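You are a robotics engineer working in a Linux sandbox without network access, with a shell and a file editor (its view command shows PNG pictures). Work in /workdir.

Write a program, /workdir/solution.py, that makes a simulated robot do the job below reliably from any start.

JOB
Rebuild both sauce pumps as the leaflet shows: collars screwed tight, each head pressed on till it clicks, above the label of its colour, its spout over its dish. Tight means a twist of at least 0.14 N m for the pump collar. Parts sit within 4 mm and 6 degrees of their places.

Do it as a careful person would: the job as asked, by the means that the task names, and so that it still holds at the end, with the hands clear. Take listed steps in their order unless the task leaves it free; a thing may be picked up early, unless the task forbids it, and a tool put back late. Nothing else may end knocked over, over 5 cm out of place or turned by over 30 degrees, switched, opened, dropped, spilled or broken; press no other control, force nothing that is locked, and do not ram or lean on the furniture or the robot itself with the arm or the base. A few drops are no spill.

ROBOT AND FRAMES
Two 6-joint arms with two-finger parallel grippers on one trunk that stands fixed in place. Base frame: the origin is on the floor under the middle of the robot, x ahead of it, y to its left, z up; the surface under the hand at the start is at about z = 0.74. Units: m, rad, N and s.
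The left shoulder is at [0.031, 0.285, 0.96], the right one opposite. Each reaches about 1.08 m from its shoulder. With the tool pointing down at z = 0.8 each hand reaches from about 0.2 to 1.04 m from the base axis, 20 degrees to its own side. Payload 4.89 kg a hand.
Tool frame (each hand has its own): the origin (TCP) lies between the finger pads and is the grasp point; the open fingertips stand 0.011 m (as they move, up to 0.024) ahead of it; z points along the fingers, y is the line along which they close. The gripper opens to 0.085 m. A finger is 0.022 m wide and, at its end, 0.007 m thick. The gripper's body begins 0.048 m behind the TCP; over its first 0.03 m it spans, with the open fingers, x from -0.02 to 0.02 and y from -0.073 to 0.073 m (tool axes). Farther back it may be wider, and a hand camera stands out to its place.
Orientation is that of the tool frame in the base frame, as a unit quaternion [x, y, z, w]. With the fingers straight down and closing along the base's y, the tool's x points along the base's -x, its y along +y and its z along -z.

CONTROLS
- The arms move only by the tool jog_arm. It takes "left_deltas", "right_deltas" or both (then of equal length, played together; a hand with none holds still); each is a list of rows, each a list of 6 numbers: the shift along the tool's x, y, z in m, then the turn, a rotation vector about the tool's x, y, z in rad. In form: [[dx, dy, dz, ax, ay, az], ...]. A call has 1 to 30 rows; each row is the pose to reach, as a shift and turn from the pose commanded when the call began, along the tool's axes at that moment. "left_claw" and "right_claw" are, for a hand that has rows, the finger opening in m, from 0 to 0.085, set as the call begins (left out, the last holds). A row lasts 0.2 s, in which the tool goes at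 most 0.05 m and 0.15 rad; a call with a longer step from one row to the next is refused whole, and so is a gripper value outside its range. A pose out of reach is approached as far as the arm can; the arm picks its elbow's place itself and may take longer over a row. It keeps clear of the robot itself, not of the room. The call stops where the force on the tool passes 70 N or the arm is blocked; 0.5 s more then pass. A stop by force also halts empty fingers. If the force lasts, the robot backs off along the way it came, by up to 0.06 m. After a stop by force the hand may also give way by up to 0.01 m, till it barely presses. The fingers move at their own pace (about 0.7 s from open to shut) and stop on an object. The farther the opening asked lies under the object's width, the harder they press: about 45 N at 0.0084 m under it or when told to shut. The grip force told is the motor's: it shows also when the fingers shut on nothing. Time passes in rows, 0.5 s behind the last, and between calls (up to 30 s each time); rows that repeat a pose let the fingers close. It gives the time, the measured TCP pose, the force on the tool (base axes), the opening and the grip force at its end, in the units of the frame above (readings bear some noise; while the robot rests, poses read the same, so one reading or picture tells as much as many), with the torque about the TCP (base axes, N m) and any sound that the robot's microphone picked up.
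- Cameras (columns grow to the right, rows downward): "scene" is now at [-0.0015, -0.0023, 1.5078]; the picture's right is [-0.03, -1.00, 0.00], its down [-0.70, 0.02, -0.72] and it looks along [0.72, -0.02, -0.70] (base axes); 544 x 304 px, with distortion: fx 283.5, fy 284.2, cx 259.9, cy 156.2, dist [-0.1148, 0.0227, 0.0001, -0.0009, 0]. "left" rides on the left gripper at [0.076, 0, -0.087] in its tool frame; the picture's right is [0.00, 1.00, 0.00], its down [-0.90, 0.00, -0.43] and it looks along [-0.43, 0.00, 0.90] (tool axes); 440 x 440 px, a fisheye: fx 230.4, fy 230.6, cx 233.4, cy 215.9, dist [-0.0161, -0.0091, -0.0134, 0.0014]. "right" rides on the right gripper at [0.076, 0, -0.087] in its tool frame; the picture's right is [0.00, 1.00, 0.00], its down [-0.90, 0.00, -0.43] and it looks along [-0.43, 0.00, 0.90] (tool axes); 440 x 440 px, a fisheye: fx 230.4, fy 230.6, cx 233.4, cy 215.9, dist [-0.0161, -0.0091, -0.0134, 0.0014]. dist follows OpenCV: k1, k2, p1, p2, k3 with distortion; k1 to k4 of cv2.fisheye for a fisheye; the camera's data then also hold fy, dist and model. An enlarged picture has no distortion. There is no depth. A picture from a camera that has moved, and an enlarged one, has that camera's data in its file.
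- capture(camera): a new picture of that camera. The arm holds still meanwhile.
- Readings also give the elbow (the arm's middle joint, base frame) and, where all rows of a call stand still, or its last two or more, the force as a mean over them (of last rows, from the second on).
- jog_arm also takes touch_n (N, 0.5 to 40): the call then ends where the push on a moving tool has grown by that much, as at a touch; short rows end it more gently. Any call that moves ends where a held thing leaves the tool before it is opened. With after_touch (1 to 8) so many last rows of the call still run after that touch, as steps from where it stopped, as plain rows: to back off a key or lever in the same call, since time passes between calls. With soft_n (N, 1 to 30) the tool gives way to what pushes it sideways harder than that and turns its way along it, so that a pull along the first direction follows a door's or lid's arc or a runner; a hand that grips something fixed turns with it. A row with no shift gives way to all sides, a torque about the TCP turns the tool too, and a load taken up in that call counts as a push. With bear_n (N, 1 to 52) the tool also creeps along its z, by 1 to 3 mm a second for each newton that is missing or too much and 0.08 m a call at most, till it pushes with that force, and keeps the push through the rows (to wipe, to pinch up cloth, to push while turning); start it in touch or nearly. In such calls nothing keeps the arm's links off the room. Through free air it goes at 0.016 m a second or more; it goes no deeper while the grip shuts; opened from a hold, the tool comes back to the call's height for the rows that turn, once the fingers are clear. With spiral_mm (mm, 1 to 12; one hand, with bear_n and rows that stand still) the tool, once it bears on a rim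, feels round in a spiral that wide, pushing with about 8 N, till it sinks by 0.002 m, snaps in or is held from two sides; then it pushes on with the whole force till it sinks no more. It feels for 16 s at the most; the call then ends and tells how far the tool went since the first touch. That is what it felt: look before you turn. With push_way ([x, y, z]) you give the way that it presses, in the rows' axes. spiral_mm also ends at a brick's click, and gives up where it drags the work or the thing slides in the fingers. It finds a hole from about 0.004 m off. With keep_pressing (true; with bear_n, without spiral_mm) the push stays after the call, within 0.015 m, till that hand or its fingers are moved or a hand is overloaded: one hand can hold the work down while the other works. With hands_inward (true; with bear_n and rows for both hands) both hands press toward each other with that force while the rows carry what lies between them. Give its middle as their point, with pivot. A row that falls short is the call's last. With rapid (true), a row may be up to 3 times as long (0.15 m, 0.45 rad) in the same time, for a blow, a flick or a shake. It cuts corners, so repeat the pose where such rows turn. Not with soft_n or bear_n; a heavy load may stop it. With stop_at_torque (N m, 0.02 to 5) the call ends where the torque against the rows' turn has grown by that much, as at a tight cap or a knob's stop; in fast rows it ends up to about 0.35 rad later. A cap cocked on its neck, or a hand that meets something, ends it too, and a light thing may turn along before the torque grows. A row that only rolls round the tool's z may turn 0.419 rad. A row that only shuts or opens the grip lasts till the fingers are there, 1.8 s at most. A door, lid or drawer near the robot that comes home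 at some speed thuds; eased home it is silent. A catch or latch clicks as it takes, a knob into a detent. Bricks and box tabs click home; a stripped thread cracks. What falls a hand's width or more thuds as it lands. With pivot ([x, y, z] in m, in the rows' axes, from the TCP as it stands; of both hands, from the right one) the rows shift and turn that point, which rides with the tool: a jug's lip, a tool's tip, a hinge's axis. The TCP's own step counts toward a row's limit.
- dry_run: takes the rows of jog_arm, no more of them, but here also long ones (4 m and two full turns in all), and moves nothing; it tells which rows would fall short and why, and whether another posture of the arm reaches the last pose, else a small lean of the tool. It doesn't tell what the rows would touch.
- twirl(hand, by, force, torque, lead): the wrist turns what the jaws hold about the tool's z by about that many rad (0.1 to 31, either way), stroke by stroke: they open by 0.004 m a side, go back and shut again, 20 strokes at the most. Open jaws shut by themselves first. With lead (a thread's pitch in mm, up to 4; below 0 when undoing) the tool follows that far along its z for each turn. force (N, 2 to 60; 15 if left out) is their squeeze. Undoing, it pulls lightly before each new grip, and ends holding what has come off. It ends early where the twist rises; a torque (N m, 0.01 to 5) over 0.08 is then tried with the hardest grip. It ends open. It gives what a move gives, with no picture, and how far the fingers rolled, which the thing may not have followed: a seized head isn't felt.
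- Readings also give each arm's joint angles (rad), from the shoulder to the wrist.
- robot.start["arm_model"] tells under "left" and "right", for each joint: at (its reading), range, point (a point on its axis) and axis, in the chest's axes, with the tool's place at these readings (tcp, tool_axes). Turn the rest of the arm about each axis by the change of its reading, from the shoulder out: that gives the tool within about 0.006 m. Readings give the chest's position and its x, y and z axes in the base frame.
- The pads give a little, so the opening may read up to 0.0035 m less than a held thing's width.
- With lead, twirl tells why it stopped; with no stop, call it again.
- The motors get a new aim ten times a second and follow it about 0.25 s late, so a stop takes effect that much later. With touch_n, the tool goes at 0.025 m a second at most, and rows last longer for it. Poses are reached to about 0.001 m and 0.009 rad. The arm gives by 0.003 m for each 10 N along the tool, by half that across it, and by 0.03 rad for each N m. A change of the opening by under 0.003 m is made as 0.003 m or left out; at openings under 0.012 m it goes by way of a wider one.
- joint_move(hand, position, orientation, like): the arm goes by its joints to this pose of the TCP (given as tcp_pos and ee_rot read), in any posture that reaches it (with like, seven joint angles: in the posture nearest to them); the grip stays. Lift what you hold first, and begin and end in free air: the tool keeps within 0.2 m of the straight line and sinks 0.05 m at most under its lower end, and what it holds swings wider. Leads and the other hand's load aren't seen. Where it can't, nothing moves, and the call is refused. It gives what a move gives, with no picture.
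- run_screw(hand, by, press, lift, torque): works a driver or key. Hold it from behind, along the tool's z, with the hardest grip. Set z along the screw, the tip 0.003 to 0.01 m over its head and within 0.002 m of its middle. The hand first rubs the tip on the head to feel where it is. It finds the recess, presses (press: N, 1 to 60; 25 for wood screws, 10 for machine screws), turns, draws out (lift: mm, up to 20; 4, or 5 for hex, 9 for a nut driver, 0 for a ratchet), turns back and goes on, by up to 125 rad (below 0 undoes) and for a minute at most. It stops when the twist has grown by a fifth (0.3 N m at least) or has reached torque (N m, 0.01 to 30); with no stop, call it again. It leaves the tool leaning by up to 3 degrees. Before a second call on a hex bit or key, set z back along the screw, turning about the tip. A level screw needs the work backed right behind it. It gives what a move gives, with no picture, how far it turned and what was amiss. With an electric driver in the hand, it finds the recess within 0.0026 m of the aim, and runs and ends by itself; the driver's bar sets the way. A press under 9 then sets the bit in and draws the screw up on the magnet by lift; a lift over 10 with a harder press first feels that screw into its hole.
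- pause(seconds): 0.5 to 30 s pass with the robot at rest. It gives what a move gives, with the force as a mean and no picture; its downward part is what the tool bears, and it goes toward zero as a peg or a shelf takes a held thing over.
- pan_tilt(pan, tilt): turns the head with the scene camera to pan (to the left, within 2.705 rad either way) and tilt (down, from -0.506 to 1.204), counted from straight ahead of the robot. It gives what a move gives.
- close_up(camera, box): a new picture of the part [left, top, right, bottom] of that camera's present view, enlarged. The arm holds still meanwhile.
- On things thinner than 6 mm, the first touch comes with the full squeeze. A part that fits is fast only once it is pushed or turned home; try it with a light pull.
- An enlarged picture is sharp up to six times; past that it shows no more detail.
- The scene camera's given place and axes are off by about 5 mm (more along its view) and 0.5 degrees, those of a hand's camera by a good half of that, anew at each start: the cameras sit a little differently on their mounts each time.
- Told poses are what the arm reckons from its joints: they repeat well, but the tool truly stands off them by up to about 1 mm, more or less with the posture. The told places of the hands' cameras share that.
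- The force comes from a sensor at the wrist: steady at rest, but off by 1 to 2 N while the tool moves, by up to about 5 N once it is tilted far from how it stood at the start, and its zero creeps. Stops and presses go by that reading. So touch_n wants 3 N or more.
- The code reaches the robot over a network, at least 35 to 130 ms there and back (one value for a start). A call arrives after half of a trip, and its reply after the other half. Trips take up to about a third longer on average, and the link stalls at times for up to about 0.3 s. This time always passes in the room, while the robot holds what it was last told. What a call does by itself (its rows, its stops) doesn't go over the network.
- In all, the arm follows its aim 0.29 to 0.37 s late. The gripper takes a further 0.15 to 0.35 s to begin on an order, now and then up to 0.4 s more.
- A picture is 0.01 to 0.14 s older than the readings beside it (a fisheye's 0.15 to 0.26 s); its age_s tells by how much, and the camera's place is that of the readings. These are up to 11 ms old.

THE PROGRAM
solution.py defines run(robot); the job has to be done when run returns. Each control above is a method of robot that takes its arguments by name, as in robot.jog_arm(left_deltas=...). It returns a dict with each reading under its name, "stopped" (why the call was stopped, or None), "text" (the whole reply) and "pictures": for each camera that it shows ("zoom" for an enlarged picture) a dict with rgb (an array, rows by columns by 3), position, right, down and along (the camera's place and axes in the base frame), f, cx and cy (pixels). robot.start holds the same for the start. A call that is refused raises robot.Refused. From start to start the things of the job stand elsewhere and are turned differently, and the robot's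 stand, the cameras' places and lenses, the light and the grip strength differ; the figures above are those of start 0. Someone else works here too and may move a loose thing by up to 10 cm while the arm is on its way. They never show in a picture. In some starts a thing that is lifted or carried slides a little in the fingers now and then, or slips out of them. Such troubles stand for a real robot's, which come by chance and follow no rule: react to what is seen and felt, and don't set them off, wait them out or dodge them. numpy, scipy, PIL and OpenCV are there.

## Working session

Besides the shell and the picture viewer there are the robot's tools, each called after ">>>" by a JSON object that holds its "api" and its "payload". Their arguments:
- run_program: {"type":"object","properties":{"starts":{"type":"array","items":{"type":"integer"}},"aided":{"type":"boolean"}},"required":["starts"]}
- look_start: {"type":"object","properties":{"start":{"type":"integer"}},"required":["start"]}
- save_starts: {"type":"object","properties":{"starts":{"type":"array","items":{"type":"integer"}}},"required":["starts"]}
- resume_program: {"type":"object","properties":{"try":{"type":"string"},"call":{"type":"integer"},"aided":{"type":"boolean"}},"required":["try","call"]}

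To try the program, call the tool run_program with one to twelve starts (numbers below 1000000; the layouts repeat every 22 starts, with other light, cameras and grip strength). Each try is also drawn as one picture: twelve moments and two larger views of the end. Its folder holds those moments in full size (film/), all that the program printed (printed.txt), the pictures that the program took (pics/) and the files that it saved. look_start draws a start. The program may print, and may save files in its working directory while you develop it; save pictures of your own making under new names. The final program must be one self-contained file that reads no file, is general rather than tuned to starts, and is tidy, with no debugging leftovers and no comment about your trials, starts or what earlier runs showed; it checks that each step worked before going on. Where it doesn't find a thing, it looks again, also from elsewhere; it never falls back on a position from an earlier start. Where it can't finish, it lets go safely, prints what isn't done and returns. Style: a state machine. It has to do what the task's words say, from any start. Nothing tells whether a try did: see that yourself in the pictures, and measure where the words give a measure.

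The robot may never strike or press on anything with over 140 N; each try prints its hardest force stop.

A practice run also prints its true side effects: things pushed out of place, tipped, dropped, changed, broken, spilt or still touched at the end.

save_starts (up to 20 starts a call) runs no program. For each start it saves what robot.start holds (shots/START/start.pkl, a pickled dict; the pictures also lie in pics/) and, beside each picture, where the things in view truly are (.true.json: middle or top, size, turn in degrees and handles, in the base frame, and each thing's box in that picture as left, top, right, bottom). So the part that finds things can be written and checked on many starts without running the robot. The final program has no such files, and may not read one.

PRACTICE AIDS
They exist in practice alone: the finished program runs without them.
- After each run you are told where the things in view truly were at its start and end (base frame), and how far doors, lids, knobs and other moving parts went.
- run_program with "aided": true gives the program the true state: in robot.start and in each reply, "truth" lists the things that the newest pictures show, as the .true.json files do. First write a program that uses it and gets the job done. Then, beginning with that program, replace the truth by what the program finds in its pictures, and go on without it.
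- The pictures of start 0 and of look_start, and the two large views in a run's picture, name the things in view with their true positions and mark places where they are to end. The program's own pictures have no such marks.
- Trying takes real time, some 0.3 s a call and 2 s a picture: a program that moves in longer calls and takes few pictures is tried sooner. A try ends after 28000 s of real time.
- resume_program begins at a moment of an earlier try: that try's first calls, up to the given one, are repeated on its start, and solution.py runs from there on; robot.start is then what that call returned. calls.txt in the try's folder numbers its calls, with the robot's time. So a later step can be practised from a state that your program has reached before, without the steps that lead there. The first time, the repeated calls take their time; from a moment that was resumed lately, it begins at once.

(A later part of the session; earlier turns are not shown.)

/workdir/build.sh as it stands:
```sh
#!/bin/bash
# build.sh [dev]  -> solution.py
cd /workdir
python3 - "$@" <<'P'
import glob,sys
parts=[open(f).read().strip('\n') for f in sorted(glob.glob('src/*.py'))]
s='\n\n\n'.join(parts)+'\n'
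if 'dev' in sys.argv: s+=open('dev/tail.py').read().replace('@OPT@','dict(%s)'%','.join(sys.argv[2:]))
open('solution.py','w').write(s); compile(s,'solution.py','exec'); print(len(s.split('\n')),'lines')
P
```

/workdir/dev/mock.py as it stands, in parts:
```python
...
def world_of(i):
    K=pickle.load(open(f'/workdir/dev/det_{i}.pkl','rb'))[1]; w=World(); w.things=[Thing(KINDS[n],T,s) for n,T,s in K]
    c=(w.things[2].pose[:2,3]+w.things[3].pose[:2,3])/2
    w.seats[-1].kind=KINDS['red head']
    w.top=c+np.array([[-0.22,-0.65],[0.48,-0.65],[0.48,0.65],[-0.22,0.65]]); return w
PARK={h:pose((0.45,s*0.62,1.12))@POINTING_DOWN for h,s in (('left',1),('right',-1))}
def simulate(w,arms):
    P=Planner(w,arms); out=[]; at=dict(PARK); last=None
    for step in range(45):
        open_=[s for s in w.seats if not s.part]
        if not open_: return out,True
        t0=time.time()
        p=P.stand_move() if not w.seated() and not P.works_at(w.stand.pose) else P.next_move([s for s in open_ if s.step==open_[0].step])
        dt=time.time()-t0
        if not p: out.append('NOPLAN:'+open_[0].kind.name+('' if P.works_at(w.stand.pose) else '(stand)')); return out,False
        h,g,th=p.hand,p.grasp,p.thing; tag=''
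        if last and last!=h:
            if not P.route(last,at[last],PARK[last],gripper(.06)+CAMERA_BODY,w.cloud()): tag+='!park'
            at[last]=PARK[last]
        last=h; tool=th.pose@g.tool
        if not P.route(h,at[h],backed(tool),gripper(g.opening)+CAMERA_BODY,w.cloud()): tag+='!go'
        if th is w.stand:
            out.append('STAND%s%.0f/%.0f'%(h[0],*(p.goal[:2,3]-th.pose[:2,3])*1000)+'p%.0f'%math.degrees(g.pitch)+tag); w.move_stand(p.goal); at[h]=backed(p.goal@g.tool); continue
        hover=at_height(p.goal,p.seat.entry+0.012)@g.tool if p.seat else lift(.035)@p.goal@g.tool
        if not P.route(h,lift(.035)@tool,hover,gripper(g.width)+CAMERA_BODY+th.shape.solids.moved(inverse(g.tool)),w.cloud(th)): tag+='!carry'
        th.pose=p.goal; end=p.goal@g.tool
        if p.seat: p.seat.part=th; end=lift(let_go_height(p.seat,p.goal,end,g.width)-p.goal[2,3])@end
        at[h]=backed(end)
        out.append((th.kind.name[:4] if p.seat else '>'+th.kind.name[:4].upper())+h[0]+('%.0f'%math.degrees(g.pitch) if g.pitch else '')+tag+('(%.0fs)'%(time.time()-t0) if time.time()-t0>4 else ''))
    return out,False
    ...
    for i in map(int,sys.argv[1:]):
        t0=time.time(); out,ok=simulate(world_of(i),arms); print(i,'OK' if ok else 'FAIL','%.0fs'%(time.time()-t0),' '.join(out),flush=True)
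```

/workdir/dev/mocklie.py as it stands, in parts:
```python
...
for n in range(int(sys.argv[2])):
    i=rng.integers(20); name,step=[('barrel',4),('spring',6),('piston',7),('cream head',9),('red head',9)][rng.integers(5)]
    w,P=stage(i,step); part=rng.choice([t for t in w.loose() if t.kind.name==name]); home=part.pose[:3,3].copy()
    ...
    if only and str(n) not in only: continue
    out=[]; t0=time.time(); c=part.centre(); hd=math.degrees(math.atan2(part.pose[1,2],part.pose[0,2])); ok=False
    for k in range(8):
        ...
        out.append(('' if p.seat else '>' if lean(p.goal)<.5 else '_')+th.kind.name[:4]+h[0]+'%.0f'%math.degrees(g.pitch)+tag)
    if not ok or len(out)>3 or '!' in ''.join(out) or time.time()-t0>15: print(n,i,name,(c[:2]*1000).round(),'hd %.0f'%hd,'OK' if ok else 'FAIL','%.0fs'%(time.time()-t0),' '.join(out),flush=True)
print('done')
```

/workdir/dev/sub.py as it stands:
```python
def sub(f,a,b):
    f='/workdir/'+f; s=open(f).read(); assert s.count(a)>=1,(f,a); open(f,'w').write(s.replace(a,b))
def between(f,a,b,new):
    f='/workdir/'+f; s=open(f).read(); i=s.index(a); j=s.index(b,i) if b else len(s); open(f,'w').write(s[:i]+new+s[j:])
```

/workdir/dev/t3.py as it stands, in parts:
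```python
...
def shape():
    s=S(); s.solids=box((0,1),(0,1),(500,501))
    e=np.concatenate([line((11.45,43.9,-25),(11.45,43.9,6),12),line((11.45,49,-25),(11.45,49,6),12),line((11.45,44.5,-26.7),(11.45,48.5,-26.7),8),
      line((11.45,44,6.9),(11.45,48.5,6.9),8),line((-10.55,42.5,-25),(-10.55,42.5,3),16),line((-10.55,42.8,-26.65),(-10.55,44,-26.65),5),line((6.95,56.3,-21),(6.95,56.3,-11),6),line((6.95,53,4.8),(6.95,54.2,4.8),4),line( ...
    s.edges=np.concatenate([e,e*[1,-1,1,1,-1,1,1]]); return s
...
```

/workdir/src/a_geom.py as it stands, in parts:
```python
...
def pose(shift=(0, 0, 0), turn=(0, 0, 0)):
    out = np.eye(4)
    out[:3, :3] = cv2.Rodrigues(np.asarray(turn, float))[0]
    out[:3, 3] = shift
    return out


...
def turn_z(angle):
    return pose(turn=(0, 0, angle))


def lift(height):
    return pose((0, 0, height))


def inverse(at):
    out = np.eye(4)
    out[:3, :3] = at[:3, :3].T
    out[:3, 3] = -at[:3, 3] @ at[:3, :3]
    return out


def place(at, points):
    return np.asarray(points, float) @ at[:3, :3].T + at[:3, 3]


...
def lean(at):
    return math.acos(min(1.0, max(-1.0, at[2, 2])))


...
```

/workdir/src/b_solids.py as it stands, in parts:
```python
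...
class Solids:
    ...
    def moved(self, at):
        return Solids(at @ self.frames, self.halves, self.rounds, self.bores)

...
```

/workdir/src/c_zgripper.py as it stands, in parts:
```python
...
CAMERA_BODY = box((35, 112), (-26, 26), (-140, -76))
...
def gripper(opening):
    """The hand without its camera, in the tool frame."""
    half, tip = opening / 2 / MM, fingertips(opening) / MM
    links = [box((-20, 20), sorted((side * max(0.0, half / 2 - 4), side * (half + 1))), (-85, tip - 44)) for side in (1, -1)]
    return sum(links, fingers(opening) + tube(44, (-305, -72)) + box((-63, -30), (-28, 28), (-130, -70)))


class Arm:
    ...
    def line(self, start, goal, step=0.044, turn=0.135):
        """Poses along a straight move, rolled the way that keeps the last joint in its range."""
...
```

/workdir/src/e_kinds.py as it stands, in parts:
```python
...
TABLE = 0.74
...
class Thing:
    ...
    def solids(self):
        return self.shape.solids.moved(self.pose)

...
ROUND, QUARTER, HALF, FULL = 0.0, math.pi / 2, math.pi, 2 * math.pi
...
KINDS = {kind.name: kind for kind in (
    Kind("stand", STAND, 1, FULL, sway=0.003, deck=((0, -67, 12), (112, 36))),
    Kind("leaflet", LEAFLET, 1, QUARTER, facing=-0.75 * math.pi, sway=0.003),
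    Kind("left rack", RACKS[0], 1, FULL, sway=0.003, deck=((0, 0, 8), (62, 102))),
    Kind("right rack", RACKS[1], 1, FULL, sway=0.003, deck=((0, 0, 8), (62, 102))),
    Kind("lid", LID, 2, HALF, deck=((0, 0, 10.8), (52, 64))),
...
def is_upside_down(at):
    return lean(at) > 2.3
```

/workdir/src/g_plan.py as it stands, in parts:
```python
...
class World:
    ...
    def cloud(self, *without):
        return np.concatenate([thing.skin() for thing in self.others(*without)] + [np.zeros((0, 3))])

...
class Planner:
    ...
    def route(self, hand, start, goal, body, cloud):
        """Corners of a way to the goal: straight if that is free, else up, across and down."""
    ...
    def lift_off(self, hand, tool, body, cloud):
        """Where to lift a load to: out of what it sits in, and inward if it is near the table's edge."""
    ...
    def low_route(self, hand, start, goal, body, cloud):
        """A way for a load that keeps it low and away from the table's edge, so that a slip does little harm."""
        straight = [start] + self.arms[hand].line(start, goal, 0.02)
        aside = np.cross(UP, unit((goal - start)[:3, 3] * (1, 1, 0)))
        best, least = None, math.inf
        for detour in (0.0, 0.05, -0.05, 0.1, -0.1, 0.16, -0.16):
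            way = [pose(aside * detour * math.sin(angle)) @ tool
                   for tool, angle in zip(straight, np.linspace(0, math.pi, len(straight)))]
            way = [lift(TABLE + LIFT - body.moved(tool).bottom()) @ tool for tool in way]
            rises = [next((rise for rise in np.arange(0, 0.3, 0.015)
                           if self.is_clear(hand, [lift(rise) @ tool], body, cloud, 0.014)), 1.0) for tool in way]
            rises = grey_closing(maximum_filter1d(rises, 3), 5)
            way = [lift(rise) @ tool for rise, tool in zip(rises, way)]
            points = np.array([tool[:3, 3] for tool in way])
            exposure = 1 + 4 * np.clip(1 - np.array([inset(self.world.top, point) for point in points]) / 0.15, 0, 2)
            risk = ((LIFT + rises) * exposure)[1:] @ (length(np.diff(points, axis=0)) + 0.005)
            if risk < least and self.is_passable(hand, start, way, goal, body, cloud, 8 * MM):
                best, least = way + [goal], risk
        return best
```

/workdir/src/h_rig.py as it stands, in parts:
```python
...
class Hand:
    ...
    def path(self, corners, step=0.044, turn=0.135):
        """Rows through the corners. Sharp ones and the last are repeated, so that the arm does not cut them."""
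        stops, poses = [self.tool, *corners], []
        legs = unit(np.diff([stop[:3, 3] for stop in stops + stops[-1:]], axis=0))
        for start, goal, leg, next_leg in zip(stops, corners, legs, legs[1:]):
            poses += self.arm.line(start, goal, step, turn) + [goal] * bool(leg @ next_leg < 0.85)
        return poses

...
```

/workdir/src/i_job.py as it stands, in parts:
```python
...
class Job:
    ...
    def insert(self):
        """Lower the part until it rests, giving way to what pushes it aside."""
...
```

```bash
cd /workdir && cat > /tmp/e3.py <<'EOF'
import sys; sys.path.insert(0,'/workdir/dev')
from sub import *
M='dev/mock.py'
sub(M,"""        if not P.route(h,lift(.035)@tool,hover,gripper(g.width)+CAMERA_BODY+th.shape.solids.moved(inverse(g.tool)),w.cloud(th)): tag+='!carry'
""","""        tag+=carried(P,w,h,g,th,tool,hover)
""")
sub(M,"def simulate(","""STAT=[]
def carried(P,w,h,g,th,tool,hover):
    body=gripper(g.width)+CAMERA_BODY+th.shape.solids.moved(inverse(g.tool)); t0=time.time(); up=P.lift_off(h,tool,body,w.cloud(th))
    way=P.low_route(h,up,hover,body,w.cloud(th)); STAT.append(time.time()-t0)
    return '' if way else '~' if P.route(h,up,hover,body,w.cloud(th)) else '!carry'
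def simulate(""")
sub(M,"' '.join(out),flush=True)","' '.join(out),'low %.1f/%.1f'%(np.mean(STAT),max(STAT)),flush=True)")
L='dev/mocklie.py'
sub(L,"""        if not P.route(h,lift(.035)@tool,hover,gripper(g.width)+CAMERA_BODY+th.shape.solids.moved(inverse(g.tool)),w.cloud(th)): tag+='!carry'
        th.pose=p.goal
""","""        tag+=carried(P,w,h,g,th,tool,hover)
        if is_upside_down(th.pose) and not p.seat:
            tag+='T%.0f'%math.degrees(lean(p.goal)); a=math.atan2(p.goal[1,2],p.goal[0,2]); r=th.kind.rests[0 if th.kind.period==ROUND else 1][0]
            r=turn_z(a-math.atan2(r[1,2],r[0,2]))@r; th.pose=pose((*(place(p.goal,th.kind.centre)-place(r,th.kind.centre))[:2],TABLE))@r
        else: th.pose=p.goal
""")
sub(L,"('red head',9)][rng.integers(5)]","('red head',9),('dish',2),('collar',8)][rng.integers(7)]")
sub(L,"    w.seats[-1].kind=KINDS['red head']\n","")
sub(L,"out=[]; t0=time.time();","out=['lean%.0f'%math.degrees(lean(part.pose))]; t0=time.time();")
sub(L,"len(out)>3 or","len(out)>5 or")
EOF
python /tmp/e3.py; cd dev; export OMP_NUM_THREADS=1; (python mock.py 0 9 11 15 19 | cut -c1-260) & timeout 500 python mocklie.py 1 60; wait
```

```text
0 9 cream head [938. 614.] hd 112 OK 29s lean180 red l0 _creal126T80 _crear-90 crear-20
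7 7 red head [ 964. -293.] hd 165 OK 15s lean180 creal-10 _red r-126T80 red l-30
13 12 red head [ 733. -337.] hd 151 OK 23s lean74 creal0 >red r-20 red r-10
14 19 dish [ 652. -359.] hd -83 OK 4s lean180 dishl0 _dishl138!carryT54 dishl0
0 OK 40s >COLLl10 STANDr-40/10p0 dishr dishl lidr lidl-10 barrr barrl balll(4s) ballr spril sprir pistl pistr-10 collr colll red r(4s) creal(5s) low 1.7/5.3
9 OK 50s dishl dishl lidl lidl10 barrl barrr-30 balll ballr10 spril spril20 pistl pistr-20 colll collr-20(6s) red l(5s) creal(7s) low 2.2/6.6
11 OK 30s STANDr-20/-10p0 dishl dishr-10 lidr lidl-20 barrr barrl-30 ballr balll-20 spril-10 >SPRIr-50 sprir pistr pistr collr >CREAl colll-10 red r crear-10 low 1.9/6.6
15 OK 41s >RED l STANDl-80/30p0 dishr dishr10 lidr lidl barrr barrl-20 ballr balll-20(4s) spril-10 >SPRIr50 spril-10 pistl pistr-30 colll colll-20(5s) creal red l-10(6s) low 1.8/6.6
19 OK 42s >DISHl STANDr-110/-10p0 dishl dishr10 lidr lidl barrr barrl-20 balll ballr-10 sprir sprir-10 pistl pistr-10 colll collr red r creal-20(5s) low 1.8/6.6
17 7 red head [ 911. -261.] hd 48 OK 19s lean74 creal-10 >red r60 red r-10
34 19 red head [ 597. -263.] hd -36 OK 18s lean180 creal-20 _red r-126T80 red l-30
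37 15 cream head [828. 335.] hd -61 OK 15s lean74 red l-10 >creal-40 creal0
41 14 barrel [1037. -452.] hd 117 OK 22s lean180 barrl-10 _barrr-126T80 >barrl-60 barrr-10
```

```bash
cd /workdir && python - <<'EOF'
import sys; sys.path.insert(0,'/workdir/dev')
from sub import *
G='src/g_plan.py'
sub(G,"straight = [start] + self.arms[hand].line(start, goal, 0.02)","straight = [start] + self.arms[hand].line(start, goal, 0.028)")
sub(G,"for rise in np.arange(0, 0.3, 0.015)\n","for rise in np.linspace(0, 0.54, 14) ** 2\n")
EOF
(cd dev; OMP_NUM_THREADS=1 python mock.py 0 9 | cut -c1-260); ./build.sh dev drop=0.3 most=7
```

```text
0 OK 44s >COLLl10 STANDr-40/10p0 dishr dishl lidr lidl-10 barrr barrl balll(5s) ballr(4s) spril sprir pistl pistr-10 collr colll red r(4s) creal(7s) low 2.0/6.5
9 OK 56s dishl dishl lidl lidl10(5s) barrl barrr-30 balll ballr10 spril spril20(5s) pistl pistr-20 colll collr-20(6s) red l(6s) creal(9s) low 2.5/8.9
2089 lines
```

>>> {"api": "run_program", "payload": {"starts": [9,11,15,19,25,28,30,36], "aided": true}}

```text
start 9: the program ran to its end; ended at 842 s after 456 calls; force stops 0; side effects: none; picture: runs/017_start9/film.png
truly, at the start (base frame, m): twin pump stand middle [0.82, 0.14, 0.792], turned 90.0 degrees; pump lid middle [0.754, 0.362, 0.753], turned 58.0 degrees; pump barrel middle [0.759, 0.519, 0.809], turned 81.0 degrees; pump spring middle [0.644, 0.518, 0.765], turned 56.0 degrees; pump piston middle [0.672, 0.622, 0.784], turned -135.0 degrees; drip dish middle [0.729, -0.046, 0.748], turned -104.0 degrees; pump lid middle [0.845, -0.072, 0.753], turned 97.0 degrees; pump barrel middle [0.983, -0.132, 0.801], turned 57.0 degrees; pump spring middle [0.973, 0.069, 0.765], turned -159.0 degrees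; pump piston middle [0.795, -0.197, 0.792], turned 95.0 degrees; drip dish middle [0.635, 0.029, 0.748], turned -125.0 degrees; pump collar middle [0.622, 0.359, 0.748], turned -3.0 degrees; cream pump head middle [0.864, 0.656, 0.763], turned -137.0 degrees; pump collar middle [0.799, -0.348, 0.748], turned 177.0 degrees; red pump head middle [0.681, -0.172, 0.771], turned -25.0 degrees
truly, at the end (base frame, m): twin pump stand middle [0.82, 0.14, 0.792], turned 90.0 degrees; pump lid middle [0.754, 0.362, 0.753], turned 58.0 degrees; pump barrel middle [0.759, 0.519, 0.809], turned 81.0 degrees; pump spring middle [0.644, 0.518, 0.765], turned 56.0 degrees; pump piston middle [0.672, 0.622, 0.784], turned -135.0 degrees; drip dish middle [0.885, 0.196, 0.76], turned -149.0 degrees; pump lid middle [0.74, -0.05, 0.753], turned -105.0 degrees; pump barrel middle [0.983, -0.132, 0.801], turned 57.0 degrees; pump spring middle [0.651, -0.005, 0.765], turned 7.0 degrees; pump piston middle [0.795, -0.197, 0.792], turned 95.0 degrees; drip dish middle [0.774, 0.075, 0.76], turned -5.0 degrees; pump collar middle [0.622, 0.359, 0.748], turned -3.0 degrees; cream pump head middle [0.864, 0.656, 0.763], turned -137.0 degrees; pump collar middle [0.799, -0.348, 0.748], turned 177.0 degrees; red pump head middle [0.681, -0.172, 0.771], turned -25.0 degrees
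Setback: practice drop of dish.
Setback: practice drop of dish.
Setback: the dish is not where it was.
Setback: the dish is not where it was.
Setback: the dish is not where it was.
Setback: the dish is not where it was.
Setback: the dish is not where it was.
Setback: the dish of the left pump comes no nearer to its place.
Setback: the dish of the left pump comes no nearer to its place.
Setback: the dish of the left pump comes no nearer to its place.
Setback: the dish of the left pump comes no nearer to its place.
Setback: the dish of the left pump comes no nearer to its place.
Setback: the dish of the left pump comes no nearer to its place.
Setback: the dish of the left pump comes no nearer to its place.
Setback: the dish of the left pump comes no nearer to its place.
Not done: dish of the left pump, lid of the left pump, lid of the right pump, barrel of the left pump, barrel of the right pump, ball of the left pump, ball of the right pump, spring of the left pump, spring of the right pump, piston of the left pump, piston of the right pump, collar of the left pump, collar of the right pump, cream head of the left pump, red head of the right pump
sim 842 s, real 778 s, 456 calls, 198 pics

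start 11: the program ran to its end; ended at 1973 s after 1119 calls; force stops 0; side effects: none; picture: runs/017_start11/film.png
truly, at the start (base frame, m): twin pump stand middle [0.834, -0.1, 0.792], turned -90.0 degrees; pump lid middle [0.924, 0.098, 0.753], turned 82.0 degrees; pump barrel middle [1.032, 0.205, 0.801], turned -53.0 degrees; valve ball middle [0.974, 0.259, 0.748], turned 145.0 degrees; pump spring middle [0.944, 0.311, 0.765], turned -15.0 degrees; pump piston middle [0.723, 0.15, 0.784], turned 150.0 degrees; drip dish middle [0.654, 0.017, 0.748], turned 141.0 degrees; pump lid middle [0.822, -0.295, 0.753], turned -82.0 degrees; pump barrel middle [0.675, -0.376, 0.801], turned 88.0 degrees; valve ball middle [0.721, -0.29, 0.748], turned -60.0 degrees; pump spring middle [0.882, -0.544, 0.751], turned -172.0 degrees; pump piston middle [0.619, -0.384, 0.785], turned 164.0 degrees; drip dish middle [0.636, 0.115, 0.748], turned -4.0 degrees; pump collar middle [0.741, 0.356, 0.748], turned -72.0 degrees; cream pump head middle [0.746, 0.357, 0.766], turned 155.0 degrees; pump collar middle [0.664, -0.313, 0.748], turned -59.0 degrees
truly, at the end (base frame, m): twin pump stand middle [0.814, -0.107, 0.792], turned -89.0 degrees; pump lid middle [0.849, -0.05, 0.851], turned 90.0 degrees; pump barrel middle [0.85, -0.05, 0.822], turned -1.0 degrees; pump spring middle [0.85, -0.051, 0.81], turned -37.0 degrees; pump piston middle [0.85, -0.051, 0.879], turned 145.0 degrees; drip dish middle [0.756, -0.168, 0.765], turned 121.0 degrees; pump lid middle [0.851, -0.162, 0.851], turned -90.0 degrees; pump barrel middle [0.851, -0.163, 0.822], turned 89.0 degrees; valve ball middle [0.852, -0.163, 0.775], turned 168.0 degrees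; pump spring middle [0.851, -0.162, 0.81], turned -2.0 degrees; pump piston middle [0.851, -0.163, 0.879], turned 175.0 degrees; drip dish middle [0.748, -0.052, 0.76], turned 178.0 degrees; pump collar middle [0.85, -0.05, 0.879], turned 52.0 degrees; cream pump head middle [0.808, -0.052, 0.932], turned -89.0 degrees; pump collar middle [0.851, -0.163, 0.879], turned 133.0 degrees; red pump head middle [0.711, -0.17, 0.769], turned -68.0 degrees
Setback: practice drop of collar.
Setback: practice drop of red head.
Setback: practice drop of red head.
Setback: the red head is not where it was.
Setback: practice drop of red head.
Setback: the red head is not in the fingers.
Setback: the left arm was stopped: stopped in row 3 (left hand): the held thing left the tool; the commanded pose is now the measured one.
Setback: practice drop of red head.
Setback: the red head is not where it was.
Setback: the red head is not where it was.
Setback: the red head is not where it was.
Setback: the red head is not where it was.
Setback: the red head is not where it was.
Setback: the red head is not where it was.
Setback: the red head is not where it was.
Setback: there is no way to fit the red head of the right pump.
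Setback: the red head is not where it was.
Not done: red head of the right pump
sim 1973 s, real 1999 s, 1119 calls, 499 pics

start 15: the program ran to its end; ended at 1239 s after 615 calls; force stops 0; side effects: none; picture: runs/017_start15/film.png
truly, at the start (base frame, m): twin pump stand middle [0.867, 0.005, 0.792], turned -9.0 degrees; pump lid middle [0.895, 0.529, 0.753], turned -40.0 degrees; pump barrel middle [0.964, 0.196, 0.801], turned -58.0 degrees; pump spring middle [0.972, 0.25, 0.765], turned 159.0 degrees; pump piston middle [0.845, 0.162, 0.784], turned 16.0 degrees; drip dish middle [0.638, 0.125, 0.748], turned 45.0 degrees; pump lid middle [0.802, -0.211, 0.753], turned -96.0 degrees; pump barrel middle [0.804, -0.35, 0.809], turned -56.0 degrees; valve ball middle [0.622, -0.262, 0.748], turned 24.0 degrees; pump spring middle [0.648, -0.399, 0.751], turned 89.0 degrees; pump piston middle [1.06, -0.231, 0.784], turned -81.0 degrees; drip dish middle [0.684, -0.235, 0.748], turned 17.0 degrees; pump collar middle [0.751, 0.476, 0.748], turned 92.0 degrees; cream pump head middle [0.777, 0.303, 0.771], turned 34.0 degrees; pump collar middle [0.627, 0.021, 0.748], turned -112.0 degrees; red pump head middle [0.674, -0.119, 0.763], turned 175.0 degrees
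truly, at the end (base frame, m): twin pump stand middle [0.794, 0.04, 0.792], turned -10.0 degrees; pump lid middle [0.856, 0.066, 0.851], turned -11.0 degrees; pump barrel middle [0.857, 0.066, 0.822], turned -103.0 degrees; pump spring middle [0.857, 0.065, 0.81], turned 65.0 degrees; pump piston middle [0.745, 0.086, 0.879], turned -77.0 degrees; drip dish middle [0.838, -0.035, 0.76], turned 140.0 degrees; pump lid middle [0.746, 0.086, 0.851], turned 169.0 degrees; pump barrel middle [0.745, 0.087, 0.822], turned -12.0 degrees; valve ball middle [0.745, 0.087, 0.775], turned 45.0 degrees; pump spring middle [0.745, 0.087, 0.81], turned 29.0 degrees; pump piston middle [0.857, 0.065, 0.879], turned -67.0 degrees; drip dish middle [0.728, -0.015, 0.76], turned -95.0 degrees; pump collar middle [0.745, 0.087, 0.879], turned -85.0 degrees; cream pump head middle [0.738, 0.045, 0.933], turned -10.0 degrees; pump collar middle [0.857, 0.066, 0.879], turned 52.0 degrees; red pump head middle [0.85, 0.024, 0.933], turned -10.0 degrees
Setback: practice drop of dish.
Setback: practice drop of spring.
Setback: practice drop of spring.
Setback: practice drop of piston.
Both pumps are rebuilt.
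sim 1239 s, real 1277 s, 615 calls, 232 pics

start 19: the program ran to its end; ended at 2037 s after 1181 calls; force stops 0; side effects: twin head hot on the floor; picture: runs/017_start19/film.png
truly, at the start (base frame, m): twin pump stand middle [0.886, -0.023, 0.792], turned -155.0 degrees; pump lid middle [0.915, 0.212, 0.753], turned -95.0 degrees; pump barrel middle [0.821, 0.481, 0.801], turned -1.0 degrees; pump spring middle [0.69, 0.184, 0.765], turned -95.0 degrees; pump piston middle [0.617, 0.252, 0.784], turned 51.0 degrees; drip dish middle [0.674, -0.043, 0.748], turned -28.0 degrees; pump lid middle [0.816, -0.239, 0.753], turned -93.0 degrees; pump barrel middle [0.658, -0.463, 0.801], turned -30.0 degrees; pump spring middle [0.879, -0.434, 0.765], turned -72.0 degrees; pump piston middle [0.966, -0.459, 0.785], turned -145.0 degrees; drip dish middle [0.661, -0.374, 0.748], turned 105.0 degrees; pump collar middle [0.757, 0.183, 0.748], turned -44.0 degrees; cream pump head middle [0.963, 0.323, 0.763], turned 77.0 degrees; pump collar middle [0.67, 0.097, 0.748], turned -103.0 degrees; red pump head middle [0.621, -0.188, 0.763], turned -143.0 degrees
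truly, at the end (base frame, m): twin pump stand middle [0.777, -0.027, 0.792], turned -154.0 degrees; pump lid middle [0.743, -0.084, 0.851], turned -155.0 degrees; pump barrel middle [0.844, -0.035, 0.822], turned -67.0 degrees; pump spring middle [0.845, -0.034, 0.81], turned -127.0 degrees; pump piston middle [0.743, -0.085, 0.879], turned 17.0 degrees; drip dish middle [0.8, 0.057, 0.76], turned 86.0 degrees; pump lid middle [0.843, -0.036, 0.851], turned -155.0 degrees; pump barrel middle [0.743, -0.084, 0.822], turned -154.0 degrees; pump spring middle [0.744, -0.084, 0.81], turned -101.0 degrees; pump piston middle [0.844, -0.035, 0.879], turned 85.0 degrees; drip dish middle [0.699, 0.008, 0.76], turned 178.0 degrees; pump collar middle [0.844, -0.035, 0.879], turned 160.0 degrees; cream pump head middle [0.915, 0.11, 0.754], turned -176.0 degrees; pump collar middle [0.743, -0.084, 0.879], turned 177.0 degrees; red pump head middle [0.187, -0.422, 0.023], turned -178.0 degrees
Setback: the dish is not where it was.
Setback: practice drop of barrel.
Setback: there is no way to fit the barrel of the left pump.
Setback: the barrel is not in the fingers.
Setback: practice drop of barrel.
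Setback: the barrel is not in the fingers.
Setback: practice drop of piston.
Setback: practice drop of piston.
Setback: practice drop of piston.
Setback: practice drop of red head.
Setback: the red head is not where it was.
Setback: the red head is not where it was.
Setback: the red head is not where it was.
Setback: the red head is not where it was.
Setback: the red head is not where it was.
Setback: the red head is not where it was.
Setback: the red head is not where it was.
Setback: the red head is not where it was.
Setback: the red head is not where it was.
Setback: the red head is not where it was.
Setback: practice drop of cream head.
Setback: the red head is not where it was.
Setback: the red head is not where it was.
Setback: the red head is not where it was.
Not done: cream head of the left pump, red head of the right pump
sim 2037 s, real 2009 s, 1181 calls, 555 pics

start 25: the program ran to its end; ended at 1074 s after 517 calls; force stops 0; side effects: none; picture: runs/017_start25/film.png
truly, at the start (base frame, m): twin pump stand middle [0.839, -0.074, 0.792], turned -82.0 degrees; pump lid middle [0.799, 0.182, 0.753], turned 0.0 degrees; pump barrel middle [0.918, 0.138, 0.801], turned 103.0 degrees; valve ball middle [0.618, 0.368, 0.748], turned -23.0 degrees; pump spring middle [0.658, 0.164, 0.765], turned -43.0 degrees; pump piston middle [0.699, 0.108, 0.784], turned -71.0 degrees; drip dish middle [0.616, -0.228, 0.748], turned 4.0 degrees; pump lid middle [0.863, -0.283, 0.753], turned 99.0 degrees; pump barrel middle [0.943, -0.536, 0.801], turned -156.0 degrees; valve ball middle [0.834, -0.393, 0.756], turned 58.0 degrees; pump spring middle [0.631, -0.162, 0.765], turned -114.0 degrees; pump piston middle [0.697, -0.288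, 0.785], turned -89.0 degrees; drip dish middle [0.665, -0.355, 0.748], turned -15.0 degrees; pump collar middle [0.938, 0.209, 0.748], turned -123.0 degrees; cream pump head middle [0.674, 0.285, 0.765], turned 99.0 degrees; pump collar middle [0.65, -0.069, 0.748], turned -117.0 degrees
truly, at the end (base frame, m): twin pump stand middle [0.809, -0.083, 0.792], turned -82.0 degrees; pump lid middle [0.837, -0.023, 0.851], turned 97.0 degrees; pump barrel middle [0.853, -0.134, 0.822], turned 95.0 degrees; valve ball middle [0.838, -0.021, 0.775], turned -34.0 degrees; pump spring middle [0.837, -0.021, 0.81], turned 1.0 degrees; pump piston middle [0.838, -0.022, 0.879], turned -81.0 degrees; drip dish middle [0.736, -0.037, 0.76], turned 163.0 degrees; pump lid middle [0.853, -0.134, 0.851], turned 97.0 degrees; pump barrel middle [0.838, -0.022, 0.822], turned -173.0 degrees; valve ball middle [0.853, -0.134, 0.775], turned 5.0 degrees; pump spring middle [0.854, -0.135, 0.81], turned 167.0 degrees; pump piston middle [0.853, -0.134, 0.879], turned -78.0 degrees; drip dish middle [0.752, -0.148, 0.76], turned -7.0 degrees; pump collar middle [0.838, -0.022, 0.879], turned 34.0 degrees; cream pump head middle [0.796, -0.027, 0.933], turned -82.0 degrees; pump collar middle [0.853, -0.134, 0.879], turned 36.0 degrees
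Setback: practice drop of barrel.
Setback: practice drop of spring.
Setback: practice drop of spring.
Both pumps are rebuilt.
sim 1074 s, real 1107 s, 517 calls, 189 pics

start 28: the program ran to its end; ended at 1474 s after 926 calls; force stops 0; side effects: none; picture: runs/017_start28/film.png
truly, at the start (base frame, m): twin pump stand middle [0.843, 0.04, 0.792], turned -95.0 degrees; pump lid middle [0.85, 0.27, 0.753], turned -96.0 degrees; pump barrel middle [0.627, 0.08, 0.801], turned -60.0 degrees; valve ball middle [0.633, 0.179, 0.748], turned -90.0 degrees; pump spring middle [1.077, 0.211, 0.765], turned -66.0 degrees; pump piston middle [0.76, 0.519, 0.784], turned 174.0 degrees; drip dish middle [0.573, 0.256, 0.748], turned 60.0 degrees; pump lid middle [0.962, -0.182, 0.753], turned -6.0 degrees; pump barrel middle [0.626, -0.262, 0.801], turned -27.0 degrees; valve ball middle [0.648, -0.119, 0.748], turned 63.0 degrees; pump spring middle [1.039, -0.344, 0.765], turned 40.0 degrees; pump piston middle [0.934, -0.417, 0.785], turned 172.0 degrees; drip dish middle [0.638, -0.008, 0.748], turned -115.0 degrees; pump collar middle [0.67, 0.285, 0.748], turned -41.0 degrees; cream pump head middle [0.621, 0.399, 0.753], turned -85.0 degrees; pump collar middle [0.86, -0.125, 0.748], turned -162.0 degrees
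truly, at the end (base frame, m): twin pump stand middle [0.802, 0.036, 0.792], turned -95.0 degrees; pump lid middle [0.843, 0.088, 0.851], turned 85.0 degrees; pump barrel middle [0.843, 0.088, 0.822], turned -4.0 degrees; pump spring middle [0.843, 0.087, 0.81], turned -54.0 degrees; pump piston middle [0.76, 0.519, 0.784], turned 174.0 degrees; drip dish middle [0.74, 0.097, 0.76], turned -125.0 degrees; pump lid middle [0.835, -0.023, 0.851], turned 85.0 degrees; pump barrel middle [0.835, -0.023, 0.822], turned 85.0 degrees; valve ball middle [0.836, -0.023, 0.775], turned 76.0 degrees; pump spring middle [1.055, -0.307, 0.751], turned 31.0 degrees; pump piston middle [0.934, -0.417, 0.785], turned 172.0 degrees; drip dish middle [0.732, -0.014, 0.76], turned 16.0 degrees; pump collar middle [0.67, 0.285, 0.748], turned -41.0 degrees; cream pump head middle [0.621, 0.399, 0.753], turned -85.0 degrees; pump collar middle [0.86, -0.125, 0.748], turned -162.0 degrees; red pump head middle [0.662, -0.389, 0.763], turned -6.0 degrees
Setback: practice drop of barrel.
Setback: practice drop of barrel.
Setback: practice drop of ball.
Setback: practice drop of spring.
Setback: there is no way to fit the spring of the right pump.
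Setback: there is no way to fit the spring of the right pump.
Setback: the spring is not where it was.
Setback: the spring is not in the fingers.
Setback: the spring is not where it was.
Setback: there is no way to fit the spring of the right pump.
Setback: the spring is not where it was.
Setback: the spring is not where it was.
Setback: there is no way to fit the spring of the right pump.
Setback: there is no way to fit the spring of the right pump.
Setback: there is no way to fit the spring of the right pump.
Setback: the spring is not where it was.
Setback: there is no way to fit the spring of the right pump.
Setback: the spring is not where it was.
Setback: the spring is not where it was.
Not done: spring of the right pump, piston of the left pump, piston of the right pump, collar of the left pump, collar of the right pump, cream head of the left pump, red head of the right pump
sim 1474 s, real 1409 s, 926 calls, 458 pics

start 30: the program ran to its end; ended at 1331 s after 868 calls; force stops 1, the hardest at 70 N; side effects: none; picture: runs/017_start30/film.png
truly, at the start (base frame, m): twin pump stand middle [0.9, 0.049, 0.792], turned -82.0 degrees; pump lid middle [0.962, 0.28, 0.753], turned -57.0 degrees; pump barrel middle [0.722, 0.138, 0.801], turned 105.0 degrees; pump spring middle [0.735, 0.302, 0.765], turned 32.0 degrees; pump piston middle [0.988, 0.401, 0.784], turned -116.0 degrees; drip dish middle [0.628, 0.271, 0.748], turned -79.0 degrees; pump lid middle [0.914, -0.169, 0.753], turned 104.0 degrees; pump barrel middle [0.887, -0.423, 0.801], turned 132.0 degrees; valve ball middle [0.619, -0.218, 0.748], turned 136.0 degrees; pump spring middle [0.656, -0.41, 0.765], turned 98.0 degrees; pump piston middle [0.853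, -0.308, 0.792], turned 139.0 degrees; drip dish middle [0.732, -0.204, 0.748], turned 116.0 degrees; pump collar middle [0.709, 0.239, 0.748], turned 22.0 degrees; cream pump head middle [0.756, 0.481, 0.765], turned 14.0 degrees; pump collar middle [0.731, -0.413, 0.748], turned -114.0 degrees; red pump head middle [0.675, -0.079, 0.763], turned -171.0 degrees
truly, at the end (base frame, m): twin pump stand middle [0.783, 0.057, 0.792], turned -83.0 degrees; pump lid middle [0.812, 0.117, 0.851], turned 97.0 degrees; pump barrel middle [0.813, 0.117, 0.822], turned 97.0 degrees; pump spring middle [0.922, 0.029, 0.751], turned 7.0 degrees; pump piston middle [0.988, 0.401, 0.784], turned -116.0 degrees; drip dish middle [0.724, -0.006, 0.76], turned 108.0 degrees; pump lid middle [0.827, 0.007, 0.851], turned -83.0 degrees; pump barrel middle [0.827, 0.007, 0.822], turned 97.0 degrees; valve ball middle [0.827, 0.007, 0.775], turned 157.0 degrees; pump spring middle [0.826, 0.007, 0.81], turned -29.0 degrees; pump piston middle [0.853, -0.308, 0.792], turned 139.0 degrees; drip dish middle [0.71, 0.105, 0.76], turned 15.0 degrees; pump collar middle [0.696, 0.25, 0.748], turned 22.0 degrees; cream pump head middle [0.756, 0.481, 0.765], turned 14.0 degrees; pump collar middle [0.731, -0.413, 0.748], turned -114.0 degrees; red pump head middle [0.644, -0.176, 0.763], turned -29.0 degrees
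Setback: practice drop of dish.
Setback: practice drop of dish.
Setback: practice drop of spring.
Setback: there is no way to fit the spring of the left pump.
Setback: the spring is not where it was.
Setback: there is no way to fit the spring of the left pump.
Setback: there is no way to fit the spring of the left pump.
Setback: the spring is not where it was.
Setback: the spring is not where it was.
Setback: the spring is not where it was.
Setback: the spring is not where it was.
Setback: there is no way to fit the spring of the left pump.
Setback: the spring is not where it was.
Setback: there is no way to fit the spring of the left pump.
Setback: there is no way to fit the spring of the left pump.
Setback: the spring is not where it was.
Setback: there is no way to fit the spring of the left pump.
Setback: the spring is not where it was.
Not done: spring of the left pump, piston of the left pump, piston of the right pump, collar of the left pump, collar of the right pump, cream head of the left pump, red head of the right pump
sim 1331 s, real 1214 s, 868 calls, 425 pics

start 36: the program ran to its end; ended at 1034 s after 690 calls; force stops 0; side effects: none; picture: runs/017_start36/film.png
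truly, at the start (base frame, m): twin pump stand middle [0.9, -0.143, 0.792], turned 20.0 degrees; pump lid middle [0.826, 0.086, 0.753], turned -90.0 degrees; pump barrel middle [0.755, 0.299, 0.801], turned -164.0 degrees; valve ball middle [0.682, 0.066, 0.748], turned -39.0 degrees; pump spring middle [0.639, 0.121, 0.765], turned -11.0 degrees; pump piston middle [0.604, 0.214, 0.784], turned -179.0 degrees; drip dish middle [0.65, -0.075, 0.748], turned -138.0 degrees; pump lid middle [0.838, -0.366, 0.753], turned -76.0 degrees; pump barrel middle [1.04, -0.476, 0.801], turned -93.0 degrees; pump spring middle [0.717, -0.271, 0.765], turned -114.0 degrees; pump piston middle [1.031, -0.414, 0.785], turned -117.0 degrees; drip dish middle [0.694, -0.198, 0.748], turned -170.0 degrees; pump collar middle [0.687, 0.307, 0.748], turned 37.0 degrees; cream pump head middle [0.953, 0.308, 0.763], turned 125.0 degrees; pump collar middle [0.64, -0.37, 0.748], turned 45.0 degrees; red pump head middle [0.629, -0.581, 0.763], turned 7.0 degrees
truly, at the end (base frame, m): twin pump stand middle [0.825, -0.155, 0.792], turned 19.0 degrees; pump lid middle [0.748, -0.16, 0.861], turned -162.0 degrees; pump barrel middle [0.755, 0.299, 0.801], turned -164.0 degrees; valve ball middle [0.682, 0.066, 0.748], turned -39.0 degrees; pump spring middle [0.639, 0.121, 0.765], turned -11.0 degrees; pump piston middle [0.604, 0.214, 0.784], turned -179.0 degrees; drip dish middle [0.795, -0.236, 0.76], turned -14.0 degrees; pump lid middle [0.845, -0.119, 0.858], turned -124.0 degrees; pump barrel middle [1.04, -0.476, 0.801], turned -93.0 degrees; pump spring middle [0.717, -0.271, 0.765], turned -114.0 degrees; pump piston middle [1.031, -0.414, 0.785], turned -117.0 degrees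; drip dish middle [0.9, -0.2, 0.76], turned -16.0 degrees; pump collar middle [0.687, 0.307, 0.748], turned 37.0 degrees; cream pump head middle [0.953, 0.308, 0.763], turned 125.0 degrees; pump collar middle [0.64, -0.37, 0.748], turned 45.0 degrees; red pump head middle [0.629, -0.581, 0.763], turned 7.0 degrees
Setback: practice drop of dish.
Setback: practice drop of lid.
Setback: the left hand has no free way.
Setback: the lid is not where it was.
Setback: the lid is not in the fingers.
Setback: the lid is not in the fingers.
Setback: the lid is not where it was.
Setback: practice drop of lid.
Setback: the lid is not where it was.
Setback: the lid is not where it was.
Setback: the lid is not where it was.
Setback: the lid is not where it was.
Setback: the lid is not where it was.
Setback: the lid is not where it was.
Setback: the lid is not where it was.
Setback: the lid is not where it was.
Not done: lid of the left pump, lid of the right pump, barrel of the left pump, barrel of the right pump, ball of the left pump, ball of the right pump, spring of the left pump, spring of the right pump, piston of the left pump, piston of the right pump, collar of the left pump, collar of the right pump, cream head of the left pump, red head of the right pump
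sim 1034 s, real 1012 s, 690 calls, 344 pics
```

```bash
cd /workdir && cat dev/lg.sh; for s in 9 36; do echo == $s; grep -E "DROP|found:|TROUBLE|^APPROACH" runs/017_start$s/log.txt | cut -c1-250 | head -32; done
```

```text
#!/bin/bash
# lg.sh RUN PATTERN [lines after=20] [occurrence=1] [lines before=0]: compact excerpt of a log
f=$(ls -d /workdir/runs/*$1)/log.txt; n=$(grep -n -E "$2" $f | sed -n "${4:-1}p" | cut -d: -f1)
sed -n "$((n-${5:-0})),\$p" $f | grep -v -E "jog_a . n[0-9]+ +\[.*w[0-9.]+ *$" | grep -v -E "^(CHOOSE|AIM|GRIP|CARRY|RELEASE|INSERT|INSPECT)" | head -${3:-20} | sed -E "s/ \(real [0-9]+\)//; s/^ +//; s/jog_a //; s/stopped in row ([0-9]+) \([a-z ]+\): the force on the tool.*/TOUCH/; s/'(left|right)_claw': //; s/'touch_n': /t/; s/ T \[[^]]*\]//; s/ pump//; s/ cost.*//" | cut -c1-${W:-165}
== 9
  found:  | true: valve ball [824 -327 748] tilt 106
APPROACH 38s (real 53) dish left pitch 0 at [729 -46 739] -> dish of the right pump [885 196 752] cost 0.19
APPROACH 69s (real 73) dish left pitch 0 at [635 29 739] -> dish of the left pump [886 85 752] cost 0.40
  DROP dish [729 67 119] stand-rel [-73 91 120]
  !! TROUBLE Trouble('practice drop of dish')
  found:  | true: valve ball [824 -327 748] tilt 106
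APPROACH 110s (real 123) dish left pitch 0 at [654 28 740] -> dish of the left pump [886 85 752] cost 0.46
  DROP dish [821 102 120] stand-rel [-39 -1 120]
  !! TROUBLE Trouble('practice drop of dish')
  found: dish [624 358 748] 0.42 FALSE; collar [795 -195 769] 0.16 FALSE; piston [644 519 785] 0.20 FALSE; spring [848 680 751] 0.27 FALSE | true: pump spring [644 518 765] tilt 0 MISSED; pump piston [795 -197 792] tilt 0 MISSED; drip dish [774 75 76
APPROACH 173s (real 174) dish left pitch -126 at [624 358 757] -> None [706 -50 827] cost 8.53
  !! TROUBLE Trouble('the dish is not where it was')
  found: dish [797 -349 748] 0.38 FALSE; collar [796 -200 769] 0.24 FALSE; piston [645 519 784] 0.27 FALSE; spring [844 686 751] 0.31 FALSE | true: pump spring [644 518 765] tilt 0 MISSED; pump piston [795 -197 792] tilt 0 MISSED; drip dish [774 75 7
APPROACH 225s (real 221) dish right pitch 0 at [797 -349 740] -> None [650 -5 740] cost 0.01
  !! TROUBLE Trouble('the dish is not where it was')
  found: dish [623 361 749] 0.37 FALSE; collar [796 -198 769] 0.22 FALSE; piston [644 518 784] 0.23 FALSE; spring [865 560 759] 0.23 FALSE | true: pump spring [644 518 765] tilt 0 MISSED; pump piston [795 -197 792] tilt 0 MISSED; drip dish [774 75 76
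APPROACH 271s (real 264) dish left pitch -126 at [623 361 757] -> None [706 -50 827] cost 8.55
  !! TROUBLE Trouble('the dish is not where it was')
  found: dish [624 361 749] 0.42 FALSE; collar [799 -190 769] 0.23 FALSE; piston [644 517 784] 0.26 FALSE; spring [863 -136 759] 0.22 FALSE | true: pump spring [644 518 765] tilt 0 MISSED; pump piston [795 -197 792] tilt 0 MISSED; drip dish [774 75 7
APPROACH 322s (real 311) dish left pitch -126 at [624 361 757] -> None [706 -50 827] cost 8.55
  !! TROUBLE Trouble('the dish is not where it was')
  found: dish [803 -348 753] 0.35 FALSE; collar [797 -191 769] 0.20 FALSE; piston [644 520 785] 0.25 FALSE; spring [865 -135 759] 0.30 FALSE; ball [696 448 755] 0.19 FALSE | true: pump spring [644 518 765] tilt 0 MISSED; pump piston [795 -197 792] ti
APPROACH 372s (real 357) dish right pitch -126 at [802 -348 762] -> None [706 -52 827] cost 8.48
  !! TROUBLE Trouble('the dish is not where it was')
  found: dish [886 84 755] 0.34 FALSE | true: drip dish [774 75 760] tilt 180 MISSED; valve ball [824 -327 748] tilt 106
APPROACH 422s (real 408) spring left pitch 20 at [974 68 739] -> None [650 -5 740] cost 0.90
APPROACH 470s (real 448) lid right pitch 0 at [846 -73 740] -> None [740 -50 740] cost 0.07
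APPROACH 502s (real 478) lid left pitch 0 at [740 -50 740] -> None [740 -50 740] cost 0.11
APPROACH 535s (real 506) lid left pitch 0 at [740 -49 740] -> None [740 -50 740] cost 0.11
APPROACH 558s (real 536) lid left pitch 0 at [740 -50 740] -> None [740 -50 740] cost 0.11
APPROACH 581s (real 559) lid left pitch 0 at [741 -50 740] -> None [740 -50 740] cost 0.11
APPROACH 603s (real 581) lid right pitch 0 at [740 -50 740] -> None [740 -50 740] cost 0.06
== 36
  found:  | true: 
APPROACH 20s (real 53) dish right pitch 0 at [694 -197 740] -> None [695 -5 740] cost 0.14
APPROACH 55s (real 70) stand right pitch 0 at [900 -141 740] -> None [830 -151 740] cost 0.48
  found:  | true: 
APPROACH 94s (real 116) stand right pitch 0 at [833 -153 740] -> None [823 -153 740] cost 0.24
  found:  | true: 
APPROACH 156s (real 165) dish right pitch 0 at [695 -4 741] -> dish of the left pump [794 -235 752] cost 0.16
  DROP dish [740 -123 120] stand-rel [-70 57 120]
  !! TROUBLE Trouble('practice drop of dish')
  found:  | true: 
APPROACH 205s (real 215) dish right pitch 10 at [650 -74 741] -> dish of the left pump [794 -235 752] cost 0.54
APPROACH 262s (real 254) dish right pitch 10 at [708 -41 741] -> dish of the right pump [901 -198 752] cost 0.58
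APPROACH 302s (real 284) lid right pitch 0 at [839 -365 740] -> lid of the left pump [761 -139 838] cost 0.06
  DROP lid [820 -168 157] stand-rel [-10 -12 158]
  !! TROUBLE Trouble('practice drop of lid')
  found: lid [868 -98 851] 0.29 FALSE | true: pump lid [820 -169 858] tilt 0 MISSED
APPROACH 350s (real 333) lid left pitch -10 at [826 85 740] -> lid of the left pump [760 -138 838] cost 0.46
  !! TROUBLE Trouble('the left hand has no free way')
APPROACH 409s (real 384) lid right pitch -10 at [868 -98 838] -> lid of the left pump [761 -139 838] cost 0.28
  !! TROUBLE Trouble('the lid is not where it was')
  found: lid [756 -137 850] 0.19 FALSE | true: pump lid [824 -173 858] tilt 0 MISSED
APPROACH 449s (real 426) lid right pitch 10 at [756 -137 837] -> lid of the left pump [761 -138 838] cost 0.28
  !! TROUBLE Trouble('the lid is not in the fingers')
  found: lid [756 -136 849] 0.26 FALSE | true: pump lid [811 -125 858] tilt 0 MISSED
APPROACH 497s (real 478) lid left pitch -10 at [756 -136 836] -> lid of the left pump [760 -138 837] cost 0.48
  !! TROUBLE Trouble('the lid is not in the fingers')
  found: lid [756 -137 849] 0.25 FALSE | true: pump lid [812 -125 858] tilt 0 MISSED
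APPROACH 558s (real 547) lid right pitch 0 at [756 -137 836] -> lid of the left pump [761 -138 838] cost 0.51
  !! TROUBLE Trouble('the lid is not where it was')
  found: lid [867 -98 850] 0.26 FALSE | true: pump lid [812 -125 858] tilt 0 MISSED
APPROACH 603s (real 600) lid left pitch 10 at [826 85 740] -> lid of the left pump [760 -138 838] cost 0.49
  DROP lid [730 -198 127] stand-rel [-105 -10 127]
```

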